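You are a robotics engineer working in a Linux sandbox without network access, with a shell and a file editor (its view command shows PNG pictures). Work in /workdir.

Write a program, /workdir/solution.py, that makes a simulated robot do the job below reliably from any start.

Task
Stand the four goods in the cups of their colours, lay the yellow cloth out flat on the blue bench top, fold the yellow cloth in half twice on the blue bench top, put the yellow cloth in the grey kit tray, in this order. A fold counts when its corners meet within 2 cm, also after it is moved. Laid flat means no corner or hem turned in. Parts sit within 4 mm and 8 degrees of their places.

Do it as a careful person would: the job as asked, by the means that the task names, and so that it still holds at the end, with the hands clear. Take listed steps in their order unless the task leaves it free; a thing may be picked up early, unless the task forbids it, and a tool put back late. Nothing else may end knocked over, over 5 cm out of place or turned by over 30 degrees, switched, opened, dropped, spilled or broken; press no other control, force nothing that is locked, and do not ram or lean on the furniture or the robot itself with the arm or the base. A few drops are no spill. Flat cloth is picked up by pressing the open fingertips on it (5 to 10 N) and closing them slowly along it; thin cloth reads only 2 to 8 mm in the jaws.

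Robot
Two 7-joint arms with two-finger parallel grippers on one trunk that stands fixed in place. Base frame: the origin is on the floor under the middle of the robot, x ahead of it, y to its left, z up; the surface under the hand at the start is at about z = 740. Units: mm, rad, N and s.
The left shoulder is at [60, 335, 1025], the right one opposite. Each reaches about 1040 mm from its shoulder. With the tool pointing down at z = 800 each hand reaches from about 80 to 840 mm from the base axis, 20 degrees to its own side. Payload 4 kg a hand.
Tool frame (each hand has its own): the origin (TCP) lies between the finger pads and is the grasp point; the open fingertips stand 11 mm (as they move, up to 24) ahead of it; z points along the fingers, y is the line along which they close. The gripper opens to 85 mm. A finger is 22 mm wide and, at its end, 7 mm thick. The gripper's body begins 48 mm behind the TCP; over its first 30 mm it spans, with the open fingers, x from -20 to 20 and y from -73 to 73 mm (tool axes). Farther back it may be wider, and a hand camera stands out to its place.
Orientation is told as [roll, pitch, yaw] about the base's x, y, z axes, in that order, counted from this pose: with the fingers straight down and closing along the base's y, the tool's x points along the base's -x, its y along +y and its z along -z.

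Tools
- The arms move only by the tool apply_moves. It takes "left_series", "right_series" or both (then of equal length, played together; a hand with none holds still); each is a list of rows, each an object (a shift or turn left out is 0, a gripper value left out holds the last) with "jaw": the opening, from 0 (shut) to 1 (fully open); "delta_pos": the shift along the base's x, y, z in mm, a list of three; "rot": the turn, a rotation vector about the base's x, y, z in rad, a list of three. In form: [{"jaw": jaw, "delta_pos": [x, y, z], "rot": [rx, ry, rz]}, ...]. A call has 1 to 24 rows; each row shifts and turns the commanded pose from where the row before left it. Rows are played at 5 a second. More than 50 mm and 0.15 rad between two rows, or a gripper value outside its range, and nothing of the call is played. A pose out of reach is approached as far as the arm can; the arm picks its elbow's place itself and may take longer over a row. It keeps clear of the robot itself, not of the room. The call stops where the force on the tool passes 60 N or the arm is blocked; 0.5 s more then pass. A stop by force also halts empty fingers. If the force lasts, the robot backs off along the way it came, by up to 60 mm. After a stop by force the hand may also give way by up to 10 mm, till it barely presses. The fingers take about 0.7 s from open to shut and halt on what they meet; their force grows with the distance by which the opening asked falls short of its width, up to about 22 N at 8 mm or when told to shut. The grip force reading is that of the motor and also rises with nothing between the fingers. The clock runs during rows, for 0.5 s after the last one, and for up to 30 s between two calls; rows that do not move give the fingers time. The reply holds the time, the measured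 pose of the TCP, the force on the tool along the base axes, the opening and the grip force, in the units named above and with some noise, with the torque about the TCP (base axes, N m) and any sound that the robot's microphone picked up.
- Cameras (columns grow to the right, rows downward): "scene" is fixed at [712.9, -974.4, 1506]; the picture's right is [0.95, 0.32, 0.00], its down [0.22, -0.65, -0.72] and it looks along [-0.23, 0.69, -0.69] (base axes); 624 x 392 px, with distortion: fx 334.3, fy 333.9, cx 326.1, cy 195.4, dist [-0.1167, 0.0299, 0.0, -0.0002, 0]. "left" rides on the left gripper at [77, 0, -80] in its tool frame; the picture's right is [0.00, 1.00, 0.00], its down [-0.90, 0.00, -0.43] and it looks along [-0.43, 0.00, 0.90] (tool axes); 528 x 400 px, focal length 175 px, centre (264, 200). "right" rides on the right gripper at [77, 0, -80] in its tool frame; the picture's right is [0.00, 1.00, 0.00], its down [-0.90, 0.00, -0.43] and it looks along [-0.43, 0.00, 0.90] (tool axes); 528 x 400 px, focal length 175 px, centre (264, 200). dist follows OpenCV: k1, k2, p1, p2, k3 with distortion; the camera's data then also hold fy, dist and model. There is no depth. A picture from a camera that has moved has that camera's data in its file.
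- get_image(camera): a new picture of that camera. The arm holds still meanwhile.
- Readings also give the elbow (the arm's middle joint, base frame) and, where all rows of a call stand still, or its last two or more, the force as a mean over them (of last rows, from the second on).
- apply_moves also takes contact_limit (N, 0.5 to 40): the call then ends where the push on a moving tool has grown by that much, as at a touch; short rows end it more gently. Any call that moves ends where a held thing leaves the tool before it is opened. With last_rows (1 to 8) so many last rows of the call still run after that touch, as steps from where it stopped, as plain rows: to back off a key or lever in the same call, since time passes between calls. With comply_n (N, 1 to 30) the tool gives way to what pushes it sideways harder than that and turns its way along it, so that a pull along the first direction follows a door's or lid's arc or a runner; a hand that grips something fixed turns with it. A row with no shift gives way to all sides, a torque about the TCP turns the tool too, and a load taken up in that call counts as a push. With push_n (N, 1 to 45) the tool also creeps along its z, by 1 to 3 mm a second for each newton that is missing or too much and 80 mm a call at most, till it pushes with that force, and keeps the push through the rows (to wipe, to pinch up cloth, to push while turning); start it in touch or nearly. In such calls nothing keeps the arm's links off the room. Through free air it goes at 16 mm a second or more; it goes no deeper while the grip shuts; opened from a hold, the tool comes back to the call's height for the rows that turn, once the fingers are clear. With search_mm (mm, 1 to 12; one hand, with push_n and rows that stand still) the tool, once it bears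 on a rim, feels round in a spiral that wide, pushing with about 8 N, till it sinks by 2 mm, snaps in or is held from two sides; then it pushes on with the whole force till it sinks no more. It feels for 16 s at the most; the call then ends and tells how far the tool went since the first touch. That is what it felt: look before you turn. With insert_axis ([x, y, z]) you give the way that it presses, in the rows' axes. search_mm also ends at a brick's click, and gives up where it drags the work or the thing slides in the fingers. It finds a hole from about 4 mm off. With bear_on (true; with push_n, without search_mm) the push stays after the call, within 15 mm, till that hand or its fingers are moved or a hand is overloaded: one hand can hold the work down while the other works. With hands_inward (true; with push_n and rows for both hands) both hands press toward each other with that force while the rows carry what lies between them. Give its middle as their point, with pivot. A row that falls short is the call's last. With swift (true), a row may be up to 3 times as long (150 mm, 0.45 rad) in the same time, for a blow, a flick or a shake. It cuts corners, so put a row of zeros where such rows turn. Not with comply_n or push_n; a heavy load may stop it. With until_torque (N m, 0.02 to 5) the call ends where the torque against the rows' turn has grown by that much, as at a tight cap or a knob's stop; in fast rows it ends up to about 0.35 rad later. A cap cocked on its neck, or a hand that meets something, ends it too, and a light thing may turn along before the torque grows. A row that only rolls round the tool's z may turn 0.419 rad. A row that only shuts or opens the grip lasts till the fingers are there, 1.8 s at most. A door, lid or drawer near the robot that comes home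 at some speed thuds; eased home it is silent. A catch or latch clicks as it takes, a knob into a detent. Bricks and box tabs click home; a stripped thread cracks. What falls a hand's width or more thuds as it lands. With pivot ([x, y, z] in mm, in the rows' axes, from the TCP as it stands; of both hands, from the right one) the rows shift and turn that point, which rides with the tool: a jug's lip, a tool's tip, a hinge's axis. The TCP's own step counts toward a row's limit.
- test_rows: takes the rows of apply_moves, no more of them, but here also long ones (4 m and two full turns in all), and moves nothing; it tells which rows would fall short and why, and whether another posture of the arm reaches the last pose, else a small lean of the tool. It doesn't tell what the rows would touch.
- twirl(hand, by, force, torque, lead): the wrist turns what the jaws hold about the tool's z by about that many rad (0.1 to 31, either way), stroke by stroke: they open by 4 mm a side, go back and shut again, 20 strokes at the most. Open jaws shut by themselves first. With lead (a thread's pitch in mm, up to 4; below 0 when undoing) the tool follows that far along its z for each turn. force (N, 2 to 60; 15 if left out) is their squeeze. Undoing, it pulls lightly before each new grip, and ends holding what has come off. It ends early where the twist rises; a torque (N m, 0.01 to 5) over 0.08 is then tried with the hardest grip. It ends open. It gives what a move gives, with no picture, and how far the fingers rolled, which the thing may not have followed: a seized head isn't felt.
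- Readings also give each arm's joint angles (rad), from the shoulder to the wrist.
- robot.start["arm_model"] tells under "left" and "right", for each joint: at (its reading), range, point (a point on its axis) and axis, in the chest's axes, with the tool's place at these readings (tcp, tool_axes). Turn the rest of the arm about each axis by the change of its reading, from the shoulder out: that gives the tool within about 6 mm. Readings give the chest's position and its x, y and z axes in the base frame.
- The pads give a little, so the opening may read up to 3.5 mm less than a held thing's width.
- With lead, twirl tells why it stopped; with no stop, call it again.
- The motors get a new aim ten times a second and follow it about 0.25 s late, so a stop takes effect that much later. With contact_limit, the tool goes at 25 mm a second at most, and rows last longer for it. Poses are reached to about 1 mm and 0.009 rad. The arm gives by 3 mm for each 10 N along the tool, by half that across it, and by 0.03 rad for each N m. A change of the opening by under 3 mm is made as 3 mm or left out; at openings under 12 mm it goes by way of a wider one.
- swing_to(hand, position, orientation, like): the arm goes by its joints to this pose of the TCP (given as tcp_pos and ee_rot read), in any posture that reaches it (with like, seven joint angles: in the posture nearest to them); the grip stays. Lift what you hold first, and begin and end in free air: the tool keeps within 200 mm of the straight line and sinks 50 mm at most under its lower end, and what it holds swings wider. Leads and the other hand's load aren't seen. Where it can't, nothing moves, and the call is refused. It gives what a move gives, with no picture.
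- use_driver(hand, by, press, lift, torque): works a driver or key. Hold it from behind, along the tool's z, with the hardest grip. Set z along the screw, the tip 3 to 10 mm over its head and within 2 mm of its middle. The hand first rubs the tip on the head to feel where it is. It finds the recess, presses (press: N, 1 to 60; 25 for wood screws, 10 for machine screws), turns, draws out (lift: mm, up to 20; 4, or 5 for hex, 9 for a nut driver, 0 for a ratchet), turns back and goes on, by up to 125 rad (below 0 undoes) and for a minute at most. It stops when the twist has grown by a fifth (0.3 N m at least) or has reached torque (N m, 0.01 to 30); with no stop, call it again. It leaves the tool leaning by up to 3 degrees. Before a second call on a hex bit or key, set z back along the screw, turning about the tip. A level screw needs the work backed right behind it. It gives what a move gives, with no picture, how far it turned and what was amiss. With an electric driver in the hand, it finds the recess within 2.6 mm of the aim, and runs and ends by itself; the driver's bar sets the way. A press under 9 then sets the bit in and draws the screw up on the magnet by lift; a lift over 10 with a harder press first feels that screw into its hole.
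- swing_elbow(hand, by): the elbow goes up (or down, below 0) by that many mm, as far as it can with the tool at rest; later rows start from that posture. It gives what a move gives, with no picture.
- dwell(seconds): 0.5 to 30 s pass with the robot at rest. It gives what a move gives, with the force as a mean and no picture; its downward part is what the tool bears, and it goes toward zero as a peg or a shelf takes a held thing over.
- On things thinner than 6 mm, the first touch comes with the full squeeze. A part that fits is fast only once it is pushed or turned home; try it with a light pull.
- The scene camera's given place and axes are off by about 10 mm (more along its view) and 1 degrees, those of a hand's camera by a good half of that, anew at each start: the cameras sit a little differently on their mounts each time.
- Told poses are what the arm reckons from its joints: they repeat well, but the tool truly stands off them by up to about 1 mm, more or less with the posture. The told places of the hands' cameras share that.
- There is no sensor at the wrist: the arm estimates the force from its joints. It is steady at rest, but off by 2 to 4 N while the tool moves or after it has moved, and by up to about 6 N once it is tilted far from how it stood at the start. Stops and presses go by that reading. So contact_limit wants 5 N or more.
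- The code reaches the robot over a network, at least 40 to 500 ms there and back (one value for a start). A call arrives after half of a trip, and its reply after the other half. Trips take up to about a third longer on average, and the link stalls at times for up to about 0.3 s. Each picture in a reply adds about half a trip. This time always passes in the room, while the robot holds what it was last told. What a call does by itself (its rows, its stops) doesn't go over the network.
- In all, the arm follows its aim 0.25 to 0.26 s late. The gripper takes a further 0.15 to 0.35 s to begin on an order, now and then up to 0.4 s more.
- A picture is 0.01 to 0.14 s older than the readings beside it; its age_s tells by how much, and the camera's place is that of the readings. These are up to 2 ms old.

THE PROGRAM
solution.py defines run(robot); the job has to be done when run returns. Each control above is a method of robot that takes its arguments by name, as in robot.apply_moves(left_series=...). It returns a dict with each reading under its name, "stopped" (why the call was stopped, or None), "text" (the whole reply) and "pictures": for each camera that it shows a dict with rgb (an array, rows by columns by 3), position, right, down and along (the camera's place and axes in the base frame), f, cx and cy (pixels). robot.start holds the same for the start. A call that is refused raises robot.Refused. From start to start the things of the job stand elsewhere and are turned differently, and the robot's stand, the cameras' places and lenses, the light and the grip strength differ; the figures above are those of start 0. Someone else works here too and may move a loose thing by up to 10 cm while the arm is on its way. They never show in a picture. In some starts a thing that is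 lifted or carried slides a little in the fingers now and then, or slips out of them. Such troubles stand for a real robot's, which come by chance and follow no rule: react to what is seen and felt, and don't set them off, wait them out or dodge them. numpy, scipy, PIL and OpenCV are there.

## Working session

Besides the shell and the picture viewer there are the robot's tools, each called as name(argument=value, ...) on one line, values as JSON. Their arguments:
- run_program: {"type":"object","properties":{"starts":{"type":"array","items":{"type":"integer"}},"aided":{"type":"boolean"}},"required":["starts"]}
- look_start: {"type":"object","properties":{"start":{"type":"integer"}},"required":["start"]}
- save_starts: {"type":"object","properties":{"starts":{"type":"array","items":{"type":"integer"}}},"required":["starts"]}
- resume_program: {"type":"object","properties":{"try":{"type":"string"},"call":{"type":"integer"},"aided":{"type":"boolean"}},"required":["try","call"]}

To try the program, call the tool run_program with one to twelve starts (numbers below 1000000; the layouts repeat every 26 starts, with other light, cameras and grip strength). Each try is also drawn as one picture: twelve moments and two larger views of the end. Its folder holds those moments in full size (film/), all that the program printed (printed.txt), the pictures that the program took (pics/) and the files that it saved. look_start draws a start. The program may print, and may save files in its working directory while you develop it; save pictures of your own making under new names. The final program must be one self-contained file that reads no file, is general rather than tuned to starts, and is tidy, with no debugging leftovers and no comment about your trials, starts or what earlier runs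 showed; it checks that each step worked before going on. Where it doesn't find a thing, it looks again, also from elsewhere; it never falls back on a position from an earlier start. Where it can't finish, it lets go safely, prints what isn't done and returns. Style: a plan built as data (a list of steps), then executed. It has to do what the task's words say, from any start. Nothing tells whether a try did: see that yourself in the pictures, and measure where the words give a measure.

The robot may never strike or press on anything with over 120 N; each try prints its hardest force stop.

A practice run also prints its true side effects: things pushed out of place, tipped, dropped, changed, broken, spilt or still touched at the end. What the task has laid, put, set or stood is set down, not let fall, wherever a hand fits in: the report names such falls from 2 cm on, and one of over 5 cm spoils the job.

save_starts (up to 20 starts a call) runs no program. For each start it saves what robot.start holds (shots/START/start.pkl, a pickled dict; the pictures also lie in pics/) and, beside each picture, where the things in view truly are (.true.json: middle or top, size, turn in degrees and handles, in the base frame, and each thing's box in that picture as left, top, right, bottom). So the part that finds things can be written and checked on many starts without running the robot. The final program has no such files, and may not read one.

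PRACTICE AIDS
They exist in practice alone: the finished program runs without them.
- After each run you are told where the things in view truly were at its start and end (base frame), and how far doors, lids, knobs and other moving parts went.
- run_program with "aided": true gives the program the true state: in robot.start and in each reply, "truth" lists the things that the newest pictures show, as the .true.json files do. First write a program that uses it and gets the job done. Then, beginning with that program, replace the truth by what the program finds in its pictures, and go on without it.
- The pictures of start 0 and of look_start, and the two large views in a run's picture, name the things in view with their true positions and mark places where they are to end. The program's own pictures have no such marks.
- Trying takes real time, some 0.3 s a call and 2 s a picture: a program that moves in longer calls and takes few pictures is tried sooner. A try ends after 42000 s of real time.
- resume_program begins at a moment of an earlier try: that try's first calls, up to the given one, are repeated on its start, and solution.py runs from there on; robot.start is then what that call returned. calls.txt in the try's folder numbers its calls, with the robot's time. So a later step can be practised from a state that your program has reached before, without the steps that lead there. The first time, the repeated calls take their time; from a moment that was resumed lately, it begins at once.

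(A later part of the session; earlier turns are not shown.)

```bash
cd /workdir && cat exp/dbg.py exp/v1.py exp/v2.py dev/hook.py dev/build.sh dev/seq.py dev/lib.py dev/mock.py
```

```text
# ======== dev helpers for the cloth stage
import os
_LIMIT = 700
VAR = dict(w=40.0, flap=5.0, h=12.0)
def truth(job):
    for e in _LOG[::-1]:
        for t in e[1].get('truth') or []:
            if 'own_corners' in t: return t
def debug_tell(job, label, outline=None):
    t = truth(job)
    if not t: note(label, 'call', len(_LOG) - 1); return
    c = np.array(t['own_corners'])
    d = [norm(c[k] - c[(k + 1) % 4]) for k in range(4)] + [norm(c[0] - c[2]), norm(c[1] - c[3])]
    note(label, 'call', len(_LOG) - 1, c.astype(int).tolist(), np.round(d).astype(int).tolist(), 'open', t['lies_open'], 'top', t['top_z'])
def debug_look(job, hold, label):
    job.look(next(iter(hold.grips))); debug_tell(job, label)
def debug_hold(hold, lay):
    note('hold', len(_LOG) - 1, {h: [*np.round(g.xy, 1).tolist(), round(float(g.yaw), 2), g.opening] for h, g in hold.grips.items()}, 'span', hold.span, 'lay', lay.end, lay.direction, lay.travel)
def debug_stroke(ways, comfort, poses):
    note('stroke', np.round(ways).astype(int).tolist(), 'comfort', comfort, [round(slant(p[0]), 2) for p in poses.values()])
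import random
_R = random.Random(os.urandom(8))
_next_hold = next_hold
def next_hold(job, outline, last):
    VAR.update(flap=_R.choice([4.0, 9.0]), kind=_R.choice(['air', 'press', 'pull', 'high']))
    VAR['h'] = dict(air=13.0, press=16.0, pull=20.0, high=30.0)[VAR['kind']]
    note('var', VAR)
    return _next_hold(job, outline, last)
_release = release_corners
def release_corners(job, hold, lay):
    edge = len(hold.grips) == 2 and any(norm(g.draw) > 0 for g in hold.grips.values())
    job.edge_lays = getattr(job, 'edge_lays', 0) + edge
    def pose(height, wider, jaw=0.0): return hold.poses(lay.end, height, lay.heading, jaw, wider, True)
    if not edge or VAR['kind'] == 'air': return _release(job, hold, lay)
    if VAR['kind'] == 'press':
        tilt = 11 * np.sin(max(slant(p) for p in pose(0, 0).values()))
        job.go({**pose(3 + tilt, -20), 'rows': 3}, {**pose(-0.5 + tilt, -20), 'rows': 2}, *[pose(-0.5 + tilt, -20 + 1.2 * j, j) for j in (10, 20, 30, 40, 52, 52)], {})
        job.go({**pose(70, 45, 52), 'step': 24})
    if VAR['kind'] == 'pull':
        job.arms.move({**pose(18, 28), 'rows': 3}); open_hands(job, {h: SIDE[h] * 20 * along(lay.heading) for h in HANDS}, 56.0)
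    if VAR['kind'] == 'high':
        open_hands(job, {h: SIDE[h] * 8 * along(lay.heading) for h in HANDS}, 70.0)
_is_flat = is_flat
def is_flat(outline):
    ok = _is_flat(outline); n = getattr(_JOBS[0], 'edge_lays', 0)
    return (ok and n >= 3) or (n >= 5 and outline.spread > 0.88)
def soft_goods(job):
    try: stand_goods(job)
    except Trouble as t: note('goods failed', t)
PLAN[1] = ('goods', soft_goods)
import random
_R = random.Random(os.urandom(8))
_LIMIT = 640
_next_hold = next_hold
def next_hold(job, outline, last):
    VAR.update(w=_R.choice([40.0, 46.0]), flap=_R.choice([4.0, 9.0]), h=13.0, f=_R.choice([4.0, 7.0]))
    note('var', VAR)
    return _next_hold(job, outline, last)
def spread_cloth(job):
    last = None, None
    def look():
        o = see_cloth(job, job.cloth_place); job.cloth_place = o.middle; debug_tell(job, "seen", o); is_flat(o); return o
    def tow_to(o, d):
        k = int(np.argmax([-across(unit(o.frame[(j + 1) % 4] - o.frame[j])) @ d for j in range(4)]))
        out = -across(unit(o.frame[(k + 1) % 4] - o.frame[k]))
        for dist in (110, 80, 50):
            if cloth_room(job, o.frame[[k, (k + 1) % 4]] + dist * out).min() > -12 and tow(job, o, k, dist):
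                job.cloth_place = o.middle + dist * out
                return look()
        return o
    def wipe_k(o, k): return look() if wipe(job, o, k) else o
    while True:
        try:
            o = look()
            if o.spread > 0.72 and last[1] is not None:
                d = last[1].direction
                acts = [lambda o: tow_to(o, -d), lambda o: tow_to(o, np.array([0, 1.0])), lambda o: tow_to(o, np.array([0, -1.0])), lambda o: tow_to(o, d)]
                wipes = [lambda o: wipe_k(o, 0), lambda o: wipe_k(o, 1)]
                j = _R.choice([0, 1, 3])
                for act in acts[:j] + wipes + acts[j:]:
                    o = act(o)
                    if o.spread > 0.985 and o.corner_gaps.max() < 6: break
            hold, lay, length = next_hold(job, o, last)
            debug_hold(hold, lay)
            if pinch(job, hold):
                hang_and_lay(job, hold, lay, length, VAR["h"])
                release_corners(job, hold, lay)
                last, job.cloth_place = (hold, lay), lay.end - length / 2 * lay.direction
        except Trouble as trouble:
            note(f"The cloth needs another try: {trouble}.")
            free_hands(job)
def debug_look(job, hold, label): pass
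def soft_goods(job):
    try: stand_goods(job)
    except Trouble as t: note('goods failed', t)
PLAN[1] = ('goods', soft_goods); PLAN[2] = ('spread', spread_cloth)
# ======== dev only
import pickle as _pk, time as _tm, traceback as _tb
np.set_printoptions(precision=2, suppress=True, linewidth=220)
_f = open('dbg.txt', 'w'); _LOG = []
def _fmt(x):
    if isinstance(x, (float, np.floating)): return '%.2f' % x
    if isinstance(x, (Tray, Bench)): return str(np.array(x))
    return str(x)
def debug(*a): print('   ', *map(_fmt, a), file=_f, flush=True)
def note(*a): print('##', *map(_fmt, a), file=_f, flush=True)
class _Rec:
    def __init__(s, r): s._r = r; s.start = r.start; s.Refused = r.Refused; _LOG.append(('start', r.start, {}))
    def __getattr__(s, n):
        def f(**k):
            t = _tm.time(); r = getattr(s._r, n)(**k); r.pop('arm_model', None); _LOG.append((n, r, k))
            o = {a: b for a, b in k.items() if 'series' not in a}
            if 'left_tcp_pos' in r:
                hs = [h for h in HANDS if h + '_series' in k or k.get('hand') == h]
                print(len(_LOG) - 1, 't%.1f' % r['t'], n if n != 'apply_moves' else 'mv%d' % len(k[hs[0] + '_series']), o or '',
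                      *['%s%s w%.1f F%s e%d' % (h[0], np.round(r[h + '_tcp_pos']).astype(int).tolist(), r[h + '_gripper_width'], np.round(r[h + '_contact_force']).astype(int).tolist(), r[h + '_elbow'][1]) for h in hs],
                      r['stopped'] or '', *[f'{a}: {b}' for a, b in r.items() if 'reach' in a or 'sound' in a or 'heard' in a], file=_f, flush=True)
            else: print(len(_LOG) - 1, n, o, file=_f, flush=True)
            if r.get('t', 0) > globals().get('_LIMIT', 1e9): raise RuntimeError('dev time limit')
            return r
        return f
_run = run
_JOBS = []; _init0 = Job.__init__
def _init1(self, robot): _JOBS.append(self); _init0(self, robot)
Job.__init__ = _init1
def run(robot):
    t = _tm.time()
    try: _run(_Rec(robot))
    except Exception: print(_tb.format_exc(), file=_f, flush=True); print('CRASH')
    finally:
        print('wall %.0f cpu %.0f' % (_tm.time() - t, _tm.process_time()), file=_f, flush=True)
        _pk.dump(_LOG, open('log.pkl', 'wb'))
        j = _JOBS[0]
        _pk.dump(dict(cams={h: vars(c) for h, c in j.cameras.items()}, bench=tuple(j.bench), tray=tuple(j.tray)), open('job.pkl', 'wb'))
#!/bin/bash
# usage: build.sh [extra files inserted before the hook]
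cd /workdir; (for f in src/*.py "$@" dev/hook.py; do cat $f; echo; echo; done) > solution.py; python3 -m py_compile solution.py
# usage: seq.py cols scale RUN[:from:to]... : top views of every 'seen'/'folded'/'stowed' with the grips chosen next
import sys,re; sys.path.insert(0,'/workdir/dev'); from lib import *
ims=[]
for a in sys.argv[3:]:
    run,*rng=a.split(':'); L,cams,V,b,t=loadc(run); txt=open(f'/workdir/runs/{run}/dbg.txt').read()
    ev=re.findall(r"## (seen|folded|stowed) call (\d+)|## hold \d+ (\{.*?\}) span.*?lay \[.*?\] (\[.*?\])|## var (.*)|## stroke (\[.*\]) comfort (\S+)",txt)
    out=[]
    for lab,call,hold,d,var,ways,comf in ev:
        if lab:
            v=[v for v in V if v.i<=int(call)][-1]; o,_=trace_cloth(v); c=o.middle if o else v.eye[:2]
            im=topview(v,c=c); cv2.putText(im,f'{run[4:]} {lab} #{v.i} {o.spread if o else 0:.2f}',(4,18),0,0.65,(255,255,255),2); out.append(im)
        elif hold and out:
            draw_grips(out[-1],{h:Grip(np.array(g[:2]),g[2],g[3]) for h,g in eval(hold,{'np':np}).items()},c)
            d=np.array(d[1:-1].split(),float); cv2.arrowedLine(out[-1],(40,420),tuple((np.array([40,420])-30*d[::-1]).astype(int).tolist()),(255,255,255),2)
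        elif ways and out and float(comf)>-50:
            for w in np.array(eval(ways)):
                px=lambda q:tuple(int(x) for x in (c+230-q)[::-1]); cv2.circle(out[-1],px(w[0]),7,(0,0,255),2); cv2.line(out[-1],px(w[0]),px(w[-1]),(0,0,255),1)
        elif var and out: cv2.putText(out[-1],re.sub(r"[{}' ]",'',var),(80,450),0,0.55,(255,255,255),1)
    ims+=out[slice(*[int(x) if x else None for x in rng])] if rng else out
tile(ims,int(sys.argv[1]),sc=float(sys.argv[2]))
import glob,pickle,sys,time,os
os.environ.setdefault('OMP_NUM_THREADS','1'); os.environ.setdefault('OPENBLAS_NUM_THREADS','1')
exec(compile('\n\n'.join(open(f).read() for f in sorted(glob.glob('/workdir/src/*.py'))),'sol','exec'))
def debug(*a): print("   ",*a)
VAR=dict(w=40.0,flap=5.0,h=12.0)
np.set_printoptions(precision=2,suppress=True,linewidth=200)
def load(run):
    L=pickle.load(open(f'/workdir/runs/{run}/log.pkl','rb')); st=L[0][1]; cams={}; V=[]
    for h in HANDS:
        if os.path.exists(f'/workdir/runs/{run}/job.pkl'):
            cams[h]=Camera.__new__(Camera); vars(cams[h]).update(pickle.load(open(f'/workdir/runs/{run}/job.pkl','rb'))['cams'][h])
        else: cams[h]=Camera(st['pictures'][h],np.array(st[h+'_tcp_pos'])); cams[h].balance(st['pictures'][h])
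    last=None
    for i,e in enumerate(L):
        r=e[1]
        if 'left_tcp_pos' in r: last=r
        for h in HANDS:
            if h in r.get('pictures',{}) and last:
                v=View(h,cams[h],r['pictures'][h],last[h+'_tcp_pos']); v.i=i; v.state=last; v.truth=r.get('truth'); V.append(v)
    return L,cams,V
def thing(T,n,key='centre'):
    for t in T or []:
        if n in t['name'] and key in t: return t
def bgr(v): return np.clip(v.rgb[:,:,::-1]*255,0,255).astype('uint8').copy()
def tile(ims,cols,out='/workdir/view/a.png',sc=1):
    ims=[cv2.resize(i,None,fx=sc,fy=sc,interpolation=cv2.INTER_AREA if sc<1 else cv2.INTER_CUBIC) for i in ims]
    h=max(i.shape[0] for i in ims); w=max(i.shape[1] for i in ims)
    ims=[cv2.copyMakeBorder(i,0,h-i.shape[0],0,w-i.shape[1],0) for i in ims]
    while len(ims)%cols: ims.append(np.zeros_like(ims[0]))
    cv2.imwrite(out,np.vstack([np.hstack(ims[i:i+cols]) for i in range(0,len(ims),cols)]))
_cal={}
def loadc(run):
    L,cams,V=load(run); f=f'/workdir/runs/{run}/fix.pkl'
    if os.path.exists(f'/workdir/runs/{run}/job.pkl'):
        j=pickle.load(open(f'/workdir/runs/{run}/job.pkl','rb')); return L,cams,V,Bench(*j['bench']),Tray(*j['tray'])
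    if not os.path.exists(f):
        k=next((i for i in range(2,len(V)-7) if [v.hand for v in V[i:i+8]]==['left','right']*4),None)
        b,t,a=calibrate(V[k:k+8],cams); pickle.dump(({h:cams[h].fix for h in cams},tuple(b),tuple(t)),open(f,'wb'))
    fx,b,t=pickle.load(open(f,'rb'))
    for h in cams: cams[h].fix=fx[h]
    return L,cams,V,Bench(*b),Tray(*t)
def topview(v,c=None,half=230,cell=1.0,z=743,marks=True):
    t=thing(v.truth,'cloth')
    if c is None: c=np.array(t['centre'][:2])
    g=np.arange(half,-half,-cell); G=np.stack(np.meshgrid(g,g,indexing='ij'),-1)+c
    im=cv2.remap(bgr(v),v.project(at(G,z)).astype('float32'),None,cv2.INTER_CUBIC)
    if t and marks:
        for k,p in enumerate(t['own_corners']):
            q=v.on_level(v.project(np.array(p)),z); px=((c+half-q)/cell)[::-1].astype(int)
            cv2.circle(im,tuple(map(int,px)),4,(0,0,255) if p[2]<748 else (255,0,255),1); cv2.putText(im,str(k),(int(px[0])+5,int(px[1])-5),0,0.4,(0,0,0),1)
    return im
def draw_outline(im,o,c,half=230,frame=True):
    px=lambda q:tuple(int(round(x)) for x in (c+half-q)[::-1])
    for p in o.points[::2]: cv2.circle(im,px(p),0,(0,0,0),-1)
    for k in o.corners: cv2.circle(im,px(o.points[k]),6,(255,255,255),1)
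    if frame:
        for k in range(4): cv2.line(im,px(o.frame[k-1]),px(o.frame[k]),(0,255,0),1)
def draw_grips(im,grips,c,half=230):
    for h,g in grips.items():
        a=along(g.yaw); n=across(a)
        for s in (-1,1):
            q=np.array([g.xy+a*u+n*s*(g.opening/2+w) for u,w in ((-11,0),(11,0),(11,7),(-11,7))])
            cv2.polylines(im,[np.round((c+half-q)[:,::-1]).astype(np.int32)],True,(0,0,255) if h=='right' else (255,0,0),2)
# kinematic dry run of the cloth stage with scripted outlines: catches code errors, reports reach and arm gaps
import sys,os; os.chdir('/tmp'); src=open('/workdir/solution.py').read(); exec(compile(src,'solution.py','exec'))
def poly(P):
    P=np.array(P,float); return Outline(np.concatenate([np.linspace(a,b,60,endpoint=False) for a,b in zip(P,np.roll(P,-1,0))]))
def rect(c,d,l,w): return poly([c+d*a*l/2+across(d)*b*w/2 for a,b in ((-1,-1),(1,-1),(1,1),(-1,1))])
class R:
    class Refused(Exception): pass
    def __init__(s):
        s.p={h:PARKED[h].pos.copy() for h in HANDS}; s.r={h:PARKED[h].rot.copy() for h in HANDS}; s.w={h:85.0 for h in HANDS}; s.start=s.read(); s.worst={}; s.rows=0
    def read(s):
        d={'stopped':None,'t':0}
        for h in HANDS:
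            d[h+'_tcp_pos']=s.p[h].tolist(); d[h+'_ee_rot']=Rotation.from_matrix(s.r[h]@FINGERS_DOWN).as_euler('xyz'); d[h+'_gripper_width']=max(s.w[h],3)
            d[h+'_joint angles']=[0]*6+[posture(h,s.p[h],s.r[h]).roll]; d[h+'_contact_force']=[0,0,0]
        return d
    def apply_moves(s,**k):
        n=len(k.get('left_series') or k['right_series']); assert n<=24
        for i in range(n):
            s.rows+=1
            for h in HANDS:
                if h+'_series' in k:
                    row=k[h+'_series'][i]; assert norm(row['delta_pos'])<=50 and norm(row['rot'])<=0.15
                    s.p[h]=s.p[h]+row['delta_pos']; s.r[h]=turn(row['rot'])@s.r[h]; s.w[h]=row.get('jaw',s.w[h]/85)*85
                a=posture(h,s.p[h],s.r[h])
                for key,v in (('span',735-a.span),('near',a.span-250),('bend',2.1-a.bend),('roll',3.05-abs(a.roll)),('low',hand_corners(Pose(s.p[h],s.r[h],s.w[h]))[:,2].min()-740)): s.worst[h[0]+key]=min(s.worst.get(h[0]+key,999),v)
            if os.environ.get('V') and abs(a.roll)>2.95: print('        roll',h,round(a.roll,2),s.p[h].round(),round(yaw_of(s.r[h]),2),s.r[h][:,2].round(2),[f.name for f in __import__('traceback').extract_stack()[-6:-1]])
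            s.worst['gap']=min(s.worst.get('gap',999),arm_gap({h:Pose(s.p[h],s.r[h]) for h in HANDS}))
        return s.read()
def debug(*a):
    if a[0]=="comfort": print("      ",*a)
def note(*a): pass
def debug_look(*a): pass
def debug_tell(*a): pass
LAST=[]; is_flat=globals().get("_is_flat",is_flat)
def debug_hold(hold,lay):
    print('    ',{k:round(float(v),2) for k,v in rob.worst.items() if v<(0.15 if k[1:] in('bend','roll') else 12 if k[1:]!='low' else -1)},rob.rows); rob.worst.clear()
    LAST.append((hold,lay)); print('  hold',round(hold.heading,2),round(hold.span),'lay',lay.end,lay.direction,lay.travel)
def trace_cloth(view,level=0):
    if not LAST: return poly(np.array([(-80,-60),(60,-80),(70,30),(20,140),(-70,50)])+job.cloth_place),True
    hold,lay=LAST[-1]; d=lay.direction; n=across(d); e=lay.end
    if len(hold.grips)==1: return poly([e+20*d,e-250*d+80*n,e-400*d,e-250*d-80*n]),True
    if hold.span>330: return poly([e+200*n,e-220*d,e-200*n]),True
    if STEP==fold_once: return rect(e-60*d,d,157,315),True
    if STEP in(fold_again,stow_cloth): return rect(e-45*d,d,157,157),True
    return rect(e-146*d,d,315,315),True
def find_tray(job): job.look_from('right',viewpoint('right',job.tray.point(53,0),1000,facing('right',job.tray.point(53,0),0.3),0.1))
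Job.look=lambda s,h:None
for near,by,tray in ((216,-55,None),(420,95,None),(420,-55,None),(216,95,None),(216,-5,Tray(366,-108,-1.46))):
    rob=R(); job=Job.__new__(Job); job.robot=rob; job.arms=Arms(rob); job.bench=Bench(near,near+578,by-549,by+549); job.tray=tray or Tray(near+199,by-290,0.0)
    job.goods={}; job.seated=set(GOODS); set_tray(job,job.tray); job.cloth_place=np.array([near+240.,by+230]); LAST.clear(); _JOBS[:]=[job]; print(job.bench)
    for title,STEP in [p[:2] for p in PLAN[2:]]: STEP(job)
    debug_hold(*LAST[-1])
```

```bash
cd /workdir && nproc && which gcc g++ clang; python3 -c "import mujoco" 2>&1 | tail -1; for r in runs/020_start* runs/019_start*; do echo $r; grep -E "pinched|## seen|## hold" $r/dbg.txt | awk '/## hold/{ for(i=1;i<=NF;i++) if($i=="span") sp=$(i+1); printf " [sp %d", sp} /pinched/{gsub(/[\[\],]/,""); printf " j %s %s]", $2,$3} /## seen/{for(i=1;i<=NF;i++) if($i=="open") printf " o%s", $(i+1)} END{print ""}'; done | cut -c1-420
```

```text
2
runs/020_start26
 o0.24 [sp 0 j 2.7 741] o0.49 [sp 367 j 2.7 2.3] o0.46 [sp 0 j 4.4 742] o0.24 [sp 246 j 4.0 3.6] o0.25 [sp 154 j 3.1 3.6] o0.25 [sp 196 j 4.0 5.7] o0.25 [sp 0 j 8.0 744] o0.25 [sp 0 j 2.7 743] o0.36 [sp 261 j 4.8 3.1] o0.34 [sp 180 j 3.1 5.7] o0.55 [sp 197 j 2.3 4.0] o0.82 o0.31 o0.36 [sp 0 j 2.3 743] o0.27 [sp 0 j 2.7 743] o0.43 [sp 312 j 2.7 2.7] o0.47 [sp 165 j 4.4 3.6] o0.72 o0.87 o0.86 o0.92 o0.89
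runs/020_start29
 o0.24 [sp 0 j 2.9 740] o0.46 [sp 344 j 2.9 2.5] o0.46 [sp 222 j 2.1 3.2] o0.45 [sp 215 j 2.9 7.6] o0.42 [sp 147 j 6.1 3.2] o0.38 [sp 214 j 4.4 4.4] o0.37 [sp 0 j 3.6 740] o0.33 [sp 271 j 6.5 3.6] o0.46 [sp 167 j 4.0 4.0] o0.44 [sp 199 j 2.9 2.9] o0.43 [sp 174 j 3.2 4.0] o0.41 [sp 156 j 4.0 4.8] o0.36 [sp 188 j 3.6 5.5] o0.41 [sp 0 j 3.6 741] o0.23 [sp 0 j 8.0 742] o0.37 [sp 270 j 4.0 4.4] o0.43 [sp 191
runs/020_start30
 o0.22 [sp 0 j 7.2 742] o0.41 [sp 281 j 4.0 2.8] o0.43 [sp 214 j 4.0 2.8] o0.64 [sp 220 j 2.4 2.8] o0.89 o0.80 o0.88 o0.93 o0.98 [sp 199 j 9.6 2.4] o0.83 o0.83 o0.86 o0.90
runs/020_start34
 o0.22 [sp 0 j 6.3 744] o0.23 [sp 0 j 3.3 742] o0.32 [sp 0 j 3.9 743] o0.29 [sp 240 j 4.8 3.9] o0.32 [sp 188 j 2.7 6.0] o0.69 [sp 193 j 2.7 2.7] o0.79 o0.65 o0.82 o0.90 o0.96 o0.96 [sp 216 j 2.7 2.7] o0.90 o0.98 o0.99 o0.97 o0.76 o0.79 o0.93 [sp 216 j 2.4 2.4] o0.79 o0.83 o0.75
runs/020_start38
 o0.22 [sp 0 j 3.6 742] o0.49 [sp 335 j 3.6 7.1] o0.46 [sp 228 j 8.4 3.6] o0.44 [sp 0 j 4.1 741] o0.33 [sp 310 j 8.0 3.2] o0.42 [sp 197 j 8.4 2.8] o0.42 [sp 276 j 7.6 3.6] o0.43 [sp 177 j 7.1 3.6] o0.42 [sp 222 j 3.6 4.1] o0.43 [sp 0 j 4.3 743] o0.29 [sp 258 j 8.8 5.2] o0.32 [sp 206 j 8.4 6.9] o0.35 [sp 301 j 9.2 7.1] o0.36 [sp 214 j 4.8 4.8] o0.35 [sp 303 j 4.1 3.6] o0.37 [sp 206 j 4.1 4.8] o0.35 [sp 0 j 3.2 740] o0
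runs/020_start40
 o0.22 [sp 0 j 2.7 741] o0.44 [sp 359 j 2.3 1.9] o0.47 [sp 228 j 2.3 5.3] o0.46 [sp 233 j 3.4 3.0] o0.72 o0.86
runs/020_start41
 o0.20 [sp 0 j 7.1 744] o0.39 [sp 281 j 2.4 2.8] o0.33 [sp 203 j 7.1 4.1] o0.72 o0.87 o0.87 o0.90 o0.77 o0.28 [sp 0 j 4.3 745] o0.37 [sp 269 j 4.1 5.2] o0.34 [sp 143 j 6.4 4.8] o0.33 [sp 263 j 3.6 3.6] o0.54 [sp 195 j 3.6 2.8] o0.80 o0.13 o0.13 [sp 0 j 1.5 662] o0.13 [sp 0 o0.13 [sp 0 o0.13 [sp 0
runs/020_start42
 o0.21 [sp 0 j 3.0 741] o0.42 [sp 0 j 3.0 741] o0.51 [sp 270 j 3.4 2.3] o0.40 [sp 0 j 3.0 741] o0.43 [sp 360 j 2.7 6.8] o0.50 [sp 0 j 3.4 741] o0.29 [sp 239 j 4.6 3.4] o0.70 [sp 195 j 3.4 7.2] o0.85 o0.98 o0.99 o1.00 [sp 212 j 2.7 8.7] o0.84 o0.93 o0.95 o0.95 o0.99 [sp 214 j 8.4 2.7] o0.90 o0.77 o0.57 o0.84 o0.95 o0.96 [sp 175 j 4.9 2.7]
runs/019_start27
 o0.23 [sp 0 j 1.6 np.float64(742.893697162546)] o0.38 [sp 284 j 4.5 3.2] o0.38 [sp 142 j 5.8 2.6] o0.56 [sp 211 j 3.5 2.9] o0.81 [sp 208 j 3.2 4.5] o0.75 [sp 0 j 2.6 np.float64(741.1551180752687)] o0.37 [sp 296 j 5.1 3.5] o0.43 [sp 213 j 3.2 3.2] o0.51 [sp 204 j 2.6 3.2] o0.88 [sp 279 j 2.9 2.6] [sp 122 j 8.0 4.8] j 3.8 np.float64(742.4129160489224)]
runs/019_start28
 o0.19 [sp 0 j 5.2 np.float64(743.2749845591609)] o0.28 [sp 282 j 8.1 3.5] o0.29 [sp 225 j 4.3 6.1] o0.52 [sp 0 j 2.3 np.float64(741.0660693323955)] o0.25 [sp 0 j 6.7 np.float64(741.8402219413802)] o0.35 [sp 265 j 7.5 3.2] o0.50 [sp 209 j 3.2 4.3] o0.68 [sp 184 j 2.9 4.1] o0.77 [sp 200 j 2.3 34.5] o0.69 [sp 0 j 3.2 np.float64(741.0334489467449)] o0.35 [sp 379 o0.35 [sp 0 j 2.9 np.float64(739.6428077744386)] o0.29 [sp
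runs/019_start31
 o0.20 [sp 0 j 2.0 np.float64(740.677062788572)] o0.30 [sp 353 j 2.0 7.2] o0.49 [sp 236 j 0.0 2.0] o0.40 [sp 0 j 6.8 np.float64(740.6384095453261)] o0.34 [sp 312 j 2.3 2.9] o0.48 [sp 0 j 4.3 np.float64(743.0982799634321)] o0.27 [sp 237 j 4.0 3.6] o0.27 [sp 0 j 5.2 np.float64(744.5739708631528)] o0.15 [sp 0 j 4.0 np.float64(741.6069742936131)] o0.29 [sp 0 j 3.6 np.float64(743.4197642911452)] o0.20 [sp 236 j 0.0 2.9] o
runs/019_start32
 o0.19 [sp 0 j 4.8 np.float64(742.0839800649661)] o0.36 [sp 316 j 4.5 9.6] o0.46 [sp 220 j 4.5 9.3] o0.69 [sp 250 j 2.6 3.5] o0.73 [sp 181 j 2.9 4.8] o0.68 [sp 210 j 3.5 2.9] o0.80 [sp 185 j 3.2 3.2] o0.88 [sp 274 j 2.9 8.3] [sp 123 j 4.8 9.0] j 3.2 np.float64(743.0327666617096)]
runs/019_start33
 o0.19 [sp 0 j 3.8 np.float64(741.1137086222565)] o0.34 [sp 318 j 3.5 2.4] o0.56 [sp 216 j 0.3 0.0] o0.56 [sp 203 j 3.5 0.0] o0.57 [sp 216 j 2.8 2.1] o0.91 [sp 211 j 3.1 0.0] o0.70 [sp 0 j 3.5 np.float64(740.8228273292497)] o0.31 [sp 290 j 6.3 4.5] o0.39 [sp 157 j 2.4 8.0] o0.56 [sp 134 j 4.9 3.5] o0.58 [sp 0 j 4.5 np.float64(740.993117276543)] o0.29 [sp 234 j 11.2 5.9] o0.34 [sp 193 j 5.9 5.9] o0.46 [sp 0 j 4.5 np.f
runs/019_start35
 o0.19 [sp 0 j 4.9 np.float64(740.6813634054797)] o0.43 [sp 325 j 3.8 2.8] o0.44 [sp 188 j 8.8 3.1] o0.64 [sp 217 j 2.4 3.5] o0.88 [sp 210 j 3.1 4.5] o0.84 [sp 202 j 3.5 8.8] o0.93 [sp 217 j 4.5 2.8] o0.79 [sp 199 j 2.8 3.5] o0.73 [sp 169 j 3.1 5.9] o0.75 [sp 201 j 2.8 3.5] o0.78 [sp 190 j 4.5 6.3] o0.80 [sp 173 j 3.8 4.5] o0.82 [sp 192 j 3.1 9.1] o0.95 [sp 285 j 2.4 2.8] [sp 125 j 3.5 8.0] j 7.7 np.float64(743.12398
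runs/019_start37
 o0.18 [sp 0 j 8.4 np.float64(741.4154075991261)] o0.37 [sp 318 j 2.8 2.8] o0.49 [sp 202 j 2.8 2.5] o0.65 [sp 217 j 4.0 4.3] o0.57 [sp 174 j 2.8 4.0] o0.80 [sp 207 j 4.7 3.1] o0.87 [sp 178 j 4.7 1.9] o0.53 [sp 0 j 2.8 np.float64(740.9467133117687)] o0.36 [sp 338 j 4.3 3.7] o0.50 [sp 204 j 3.1 4.3] o0.79 [sp 170 j 3.7 3.7] o0.58 [sp 137 j 3.7 4.3] o0.67 [sp 0 j 2.8 np.float64(741.0467133117687)] o0.34 [sp 277 j 4.7 2.
runs/019_start39
 o0.21 [sp 0 j 6.8 np.float64(740.1401218389642)] o0.35 [sp 287 j 4.4 3.2] o0.46 [sp 0 j 4.0 np.float64(740.7089744854406)] o0.32 [sp 295 j 4.0 2.9] o0.45 [sp 195 j 2.3 8.1] o0.85 [sp 214 j 3.2 3.2] o0.92 [sp 212 j 2.3 9.2] o0.80 [sp 145 j 0.0 4.4] o0.53 [sp 0 j 3.6 np.float64(740.4197642911452)] o0.36 [sp 354 j 8.5 3.6] o0.51 [sp 239 j 4.4 3.2] o0.76 [sp 200 o0.76 [sp 0 j 3.6 np.float64(741.7267041593833)] o0.38 [spwhich: no gcc in (/usr/local/sbin:/usr/local/bin:/usr/sbin:/usr/bin:/sbin:/bin)
which: no g++ in (/usr/local/sbin:/usr/local/bin:/usr/sbin:/usr/bin:/sbin:/bin)
which: no clang in (/usr/local/sbin:/usr/local/bin:/usr/sbin:/usr/bin:/sbin:/bin)
```

```bash
cd /workdir && python3 dev/seq.py 8 0.5 020_start29:0:8 020_start38:0:8 020_start26:0:8 020_start42:0:8 019_start31:0:8 019_start28:0:8
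```

```text
(no output)
```

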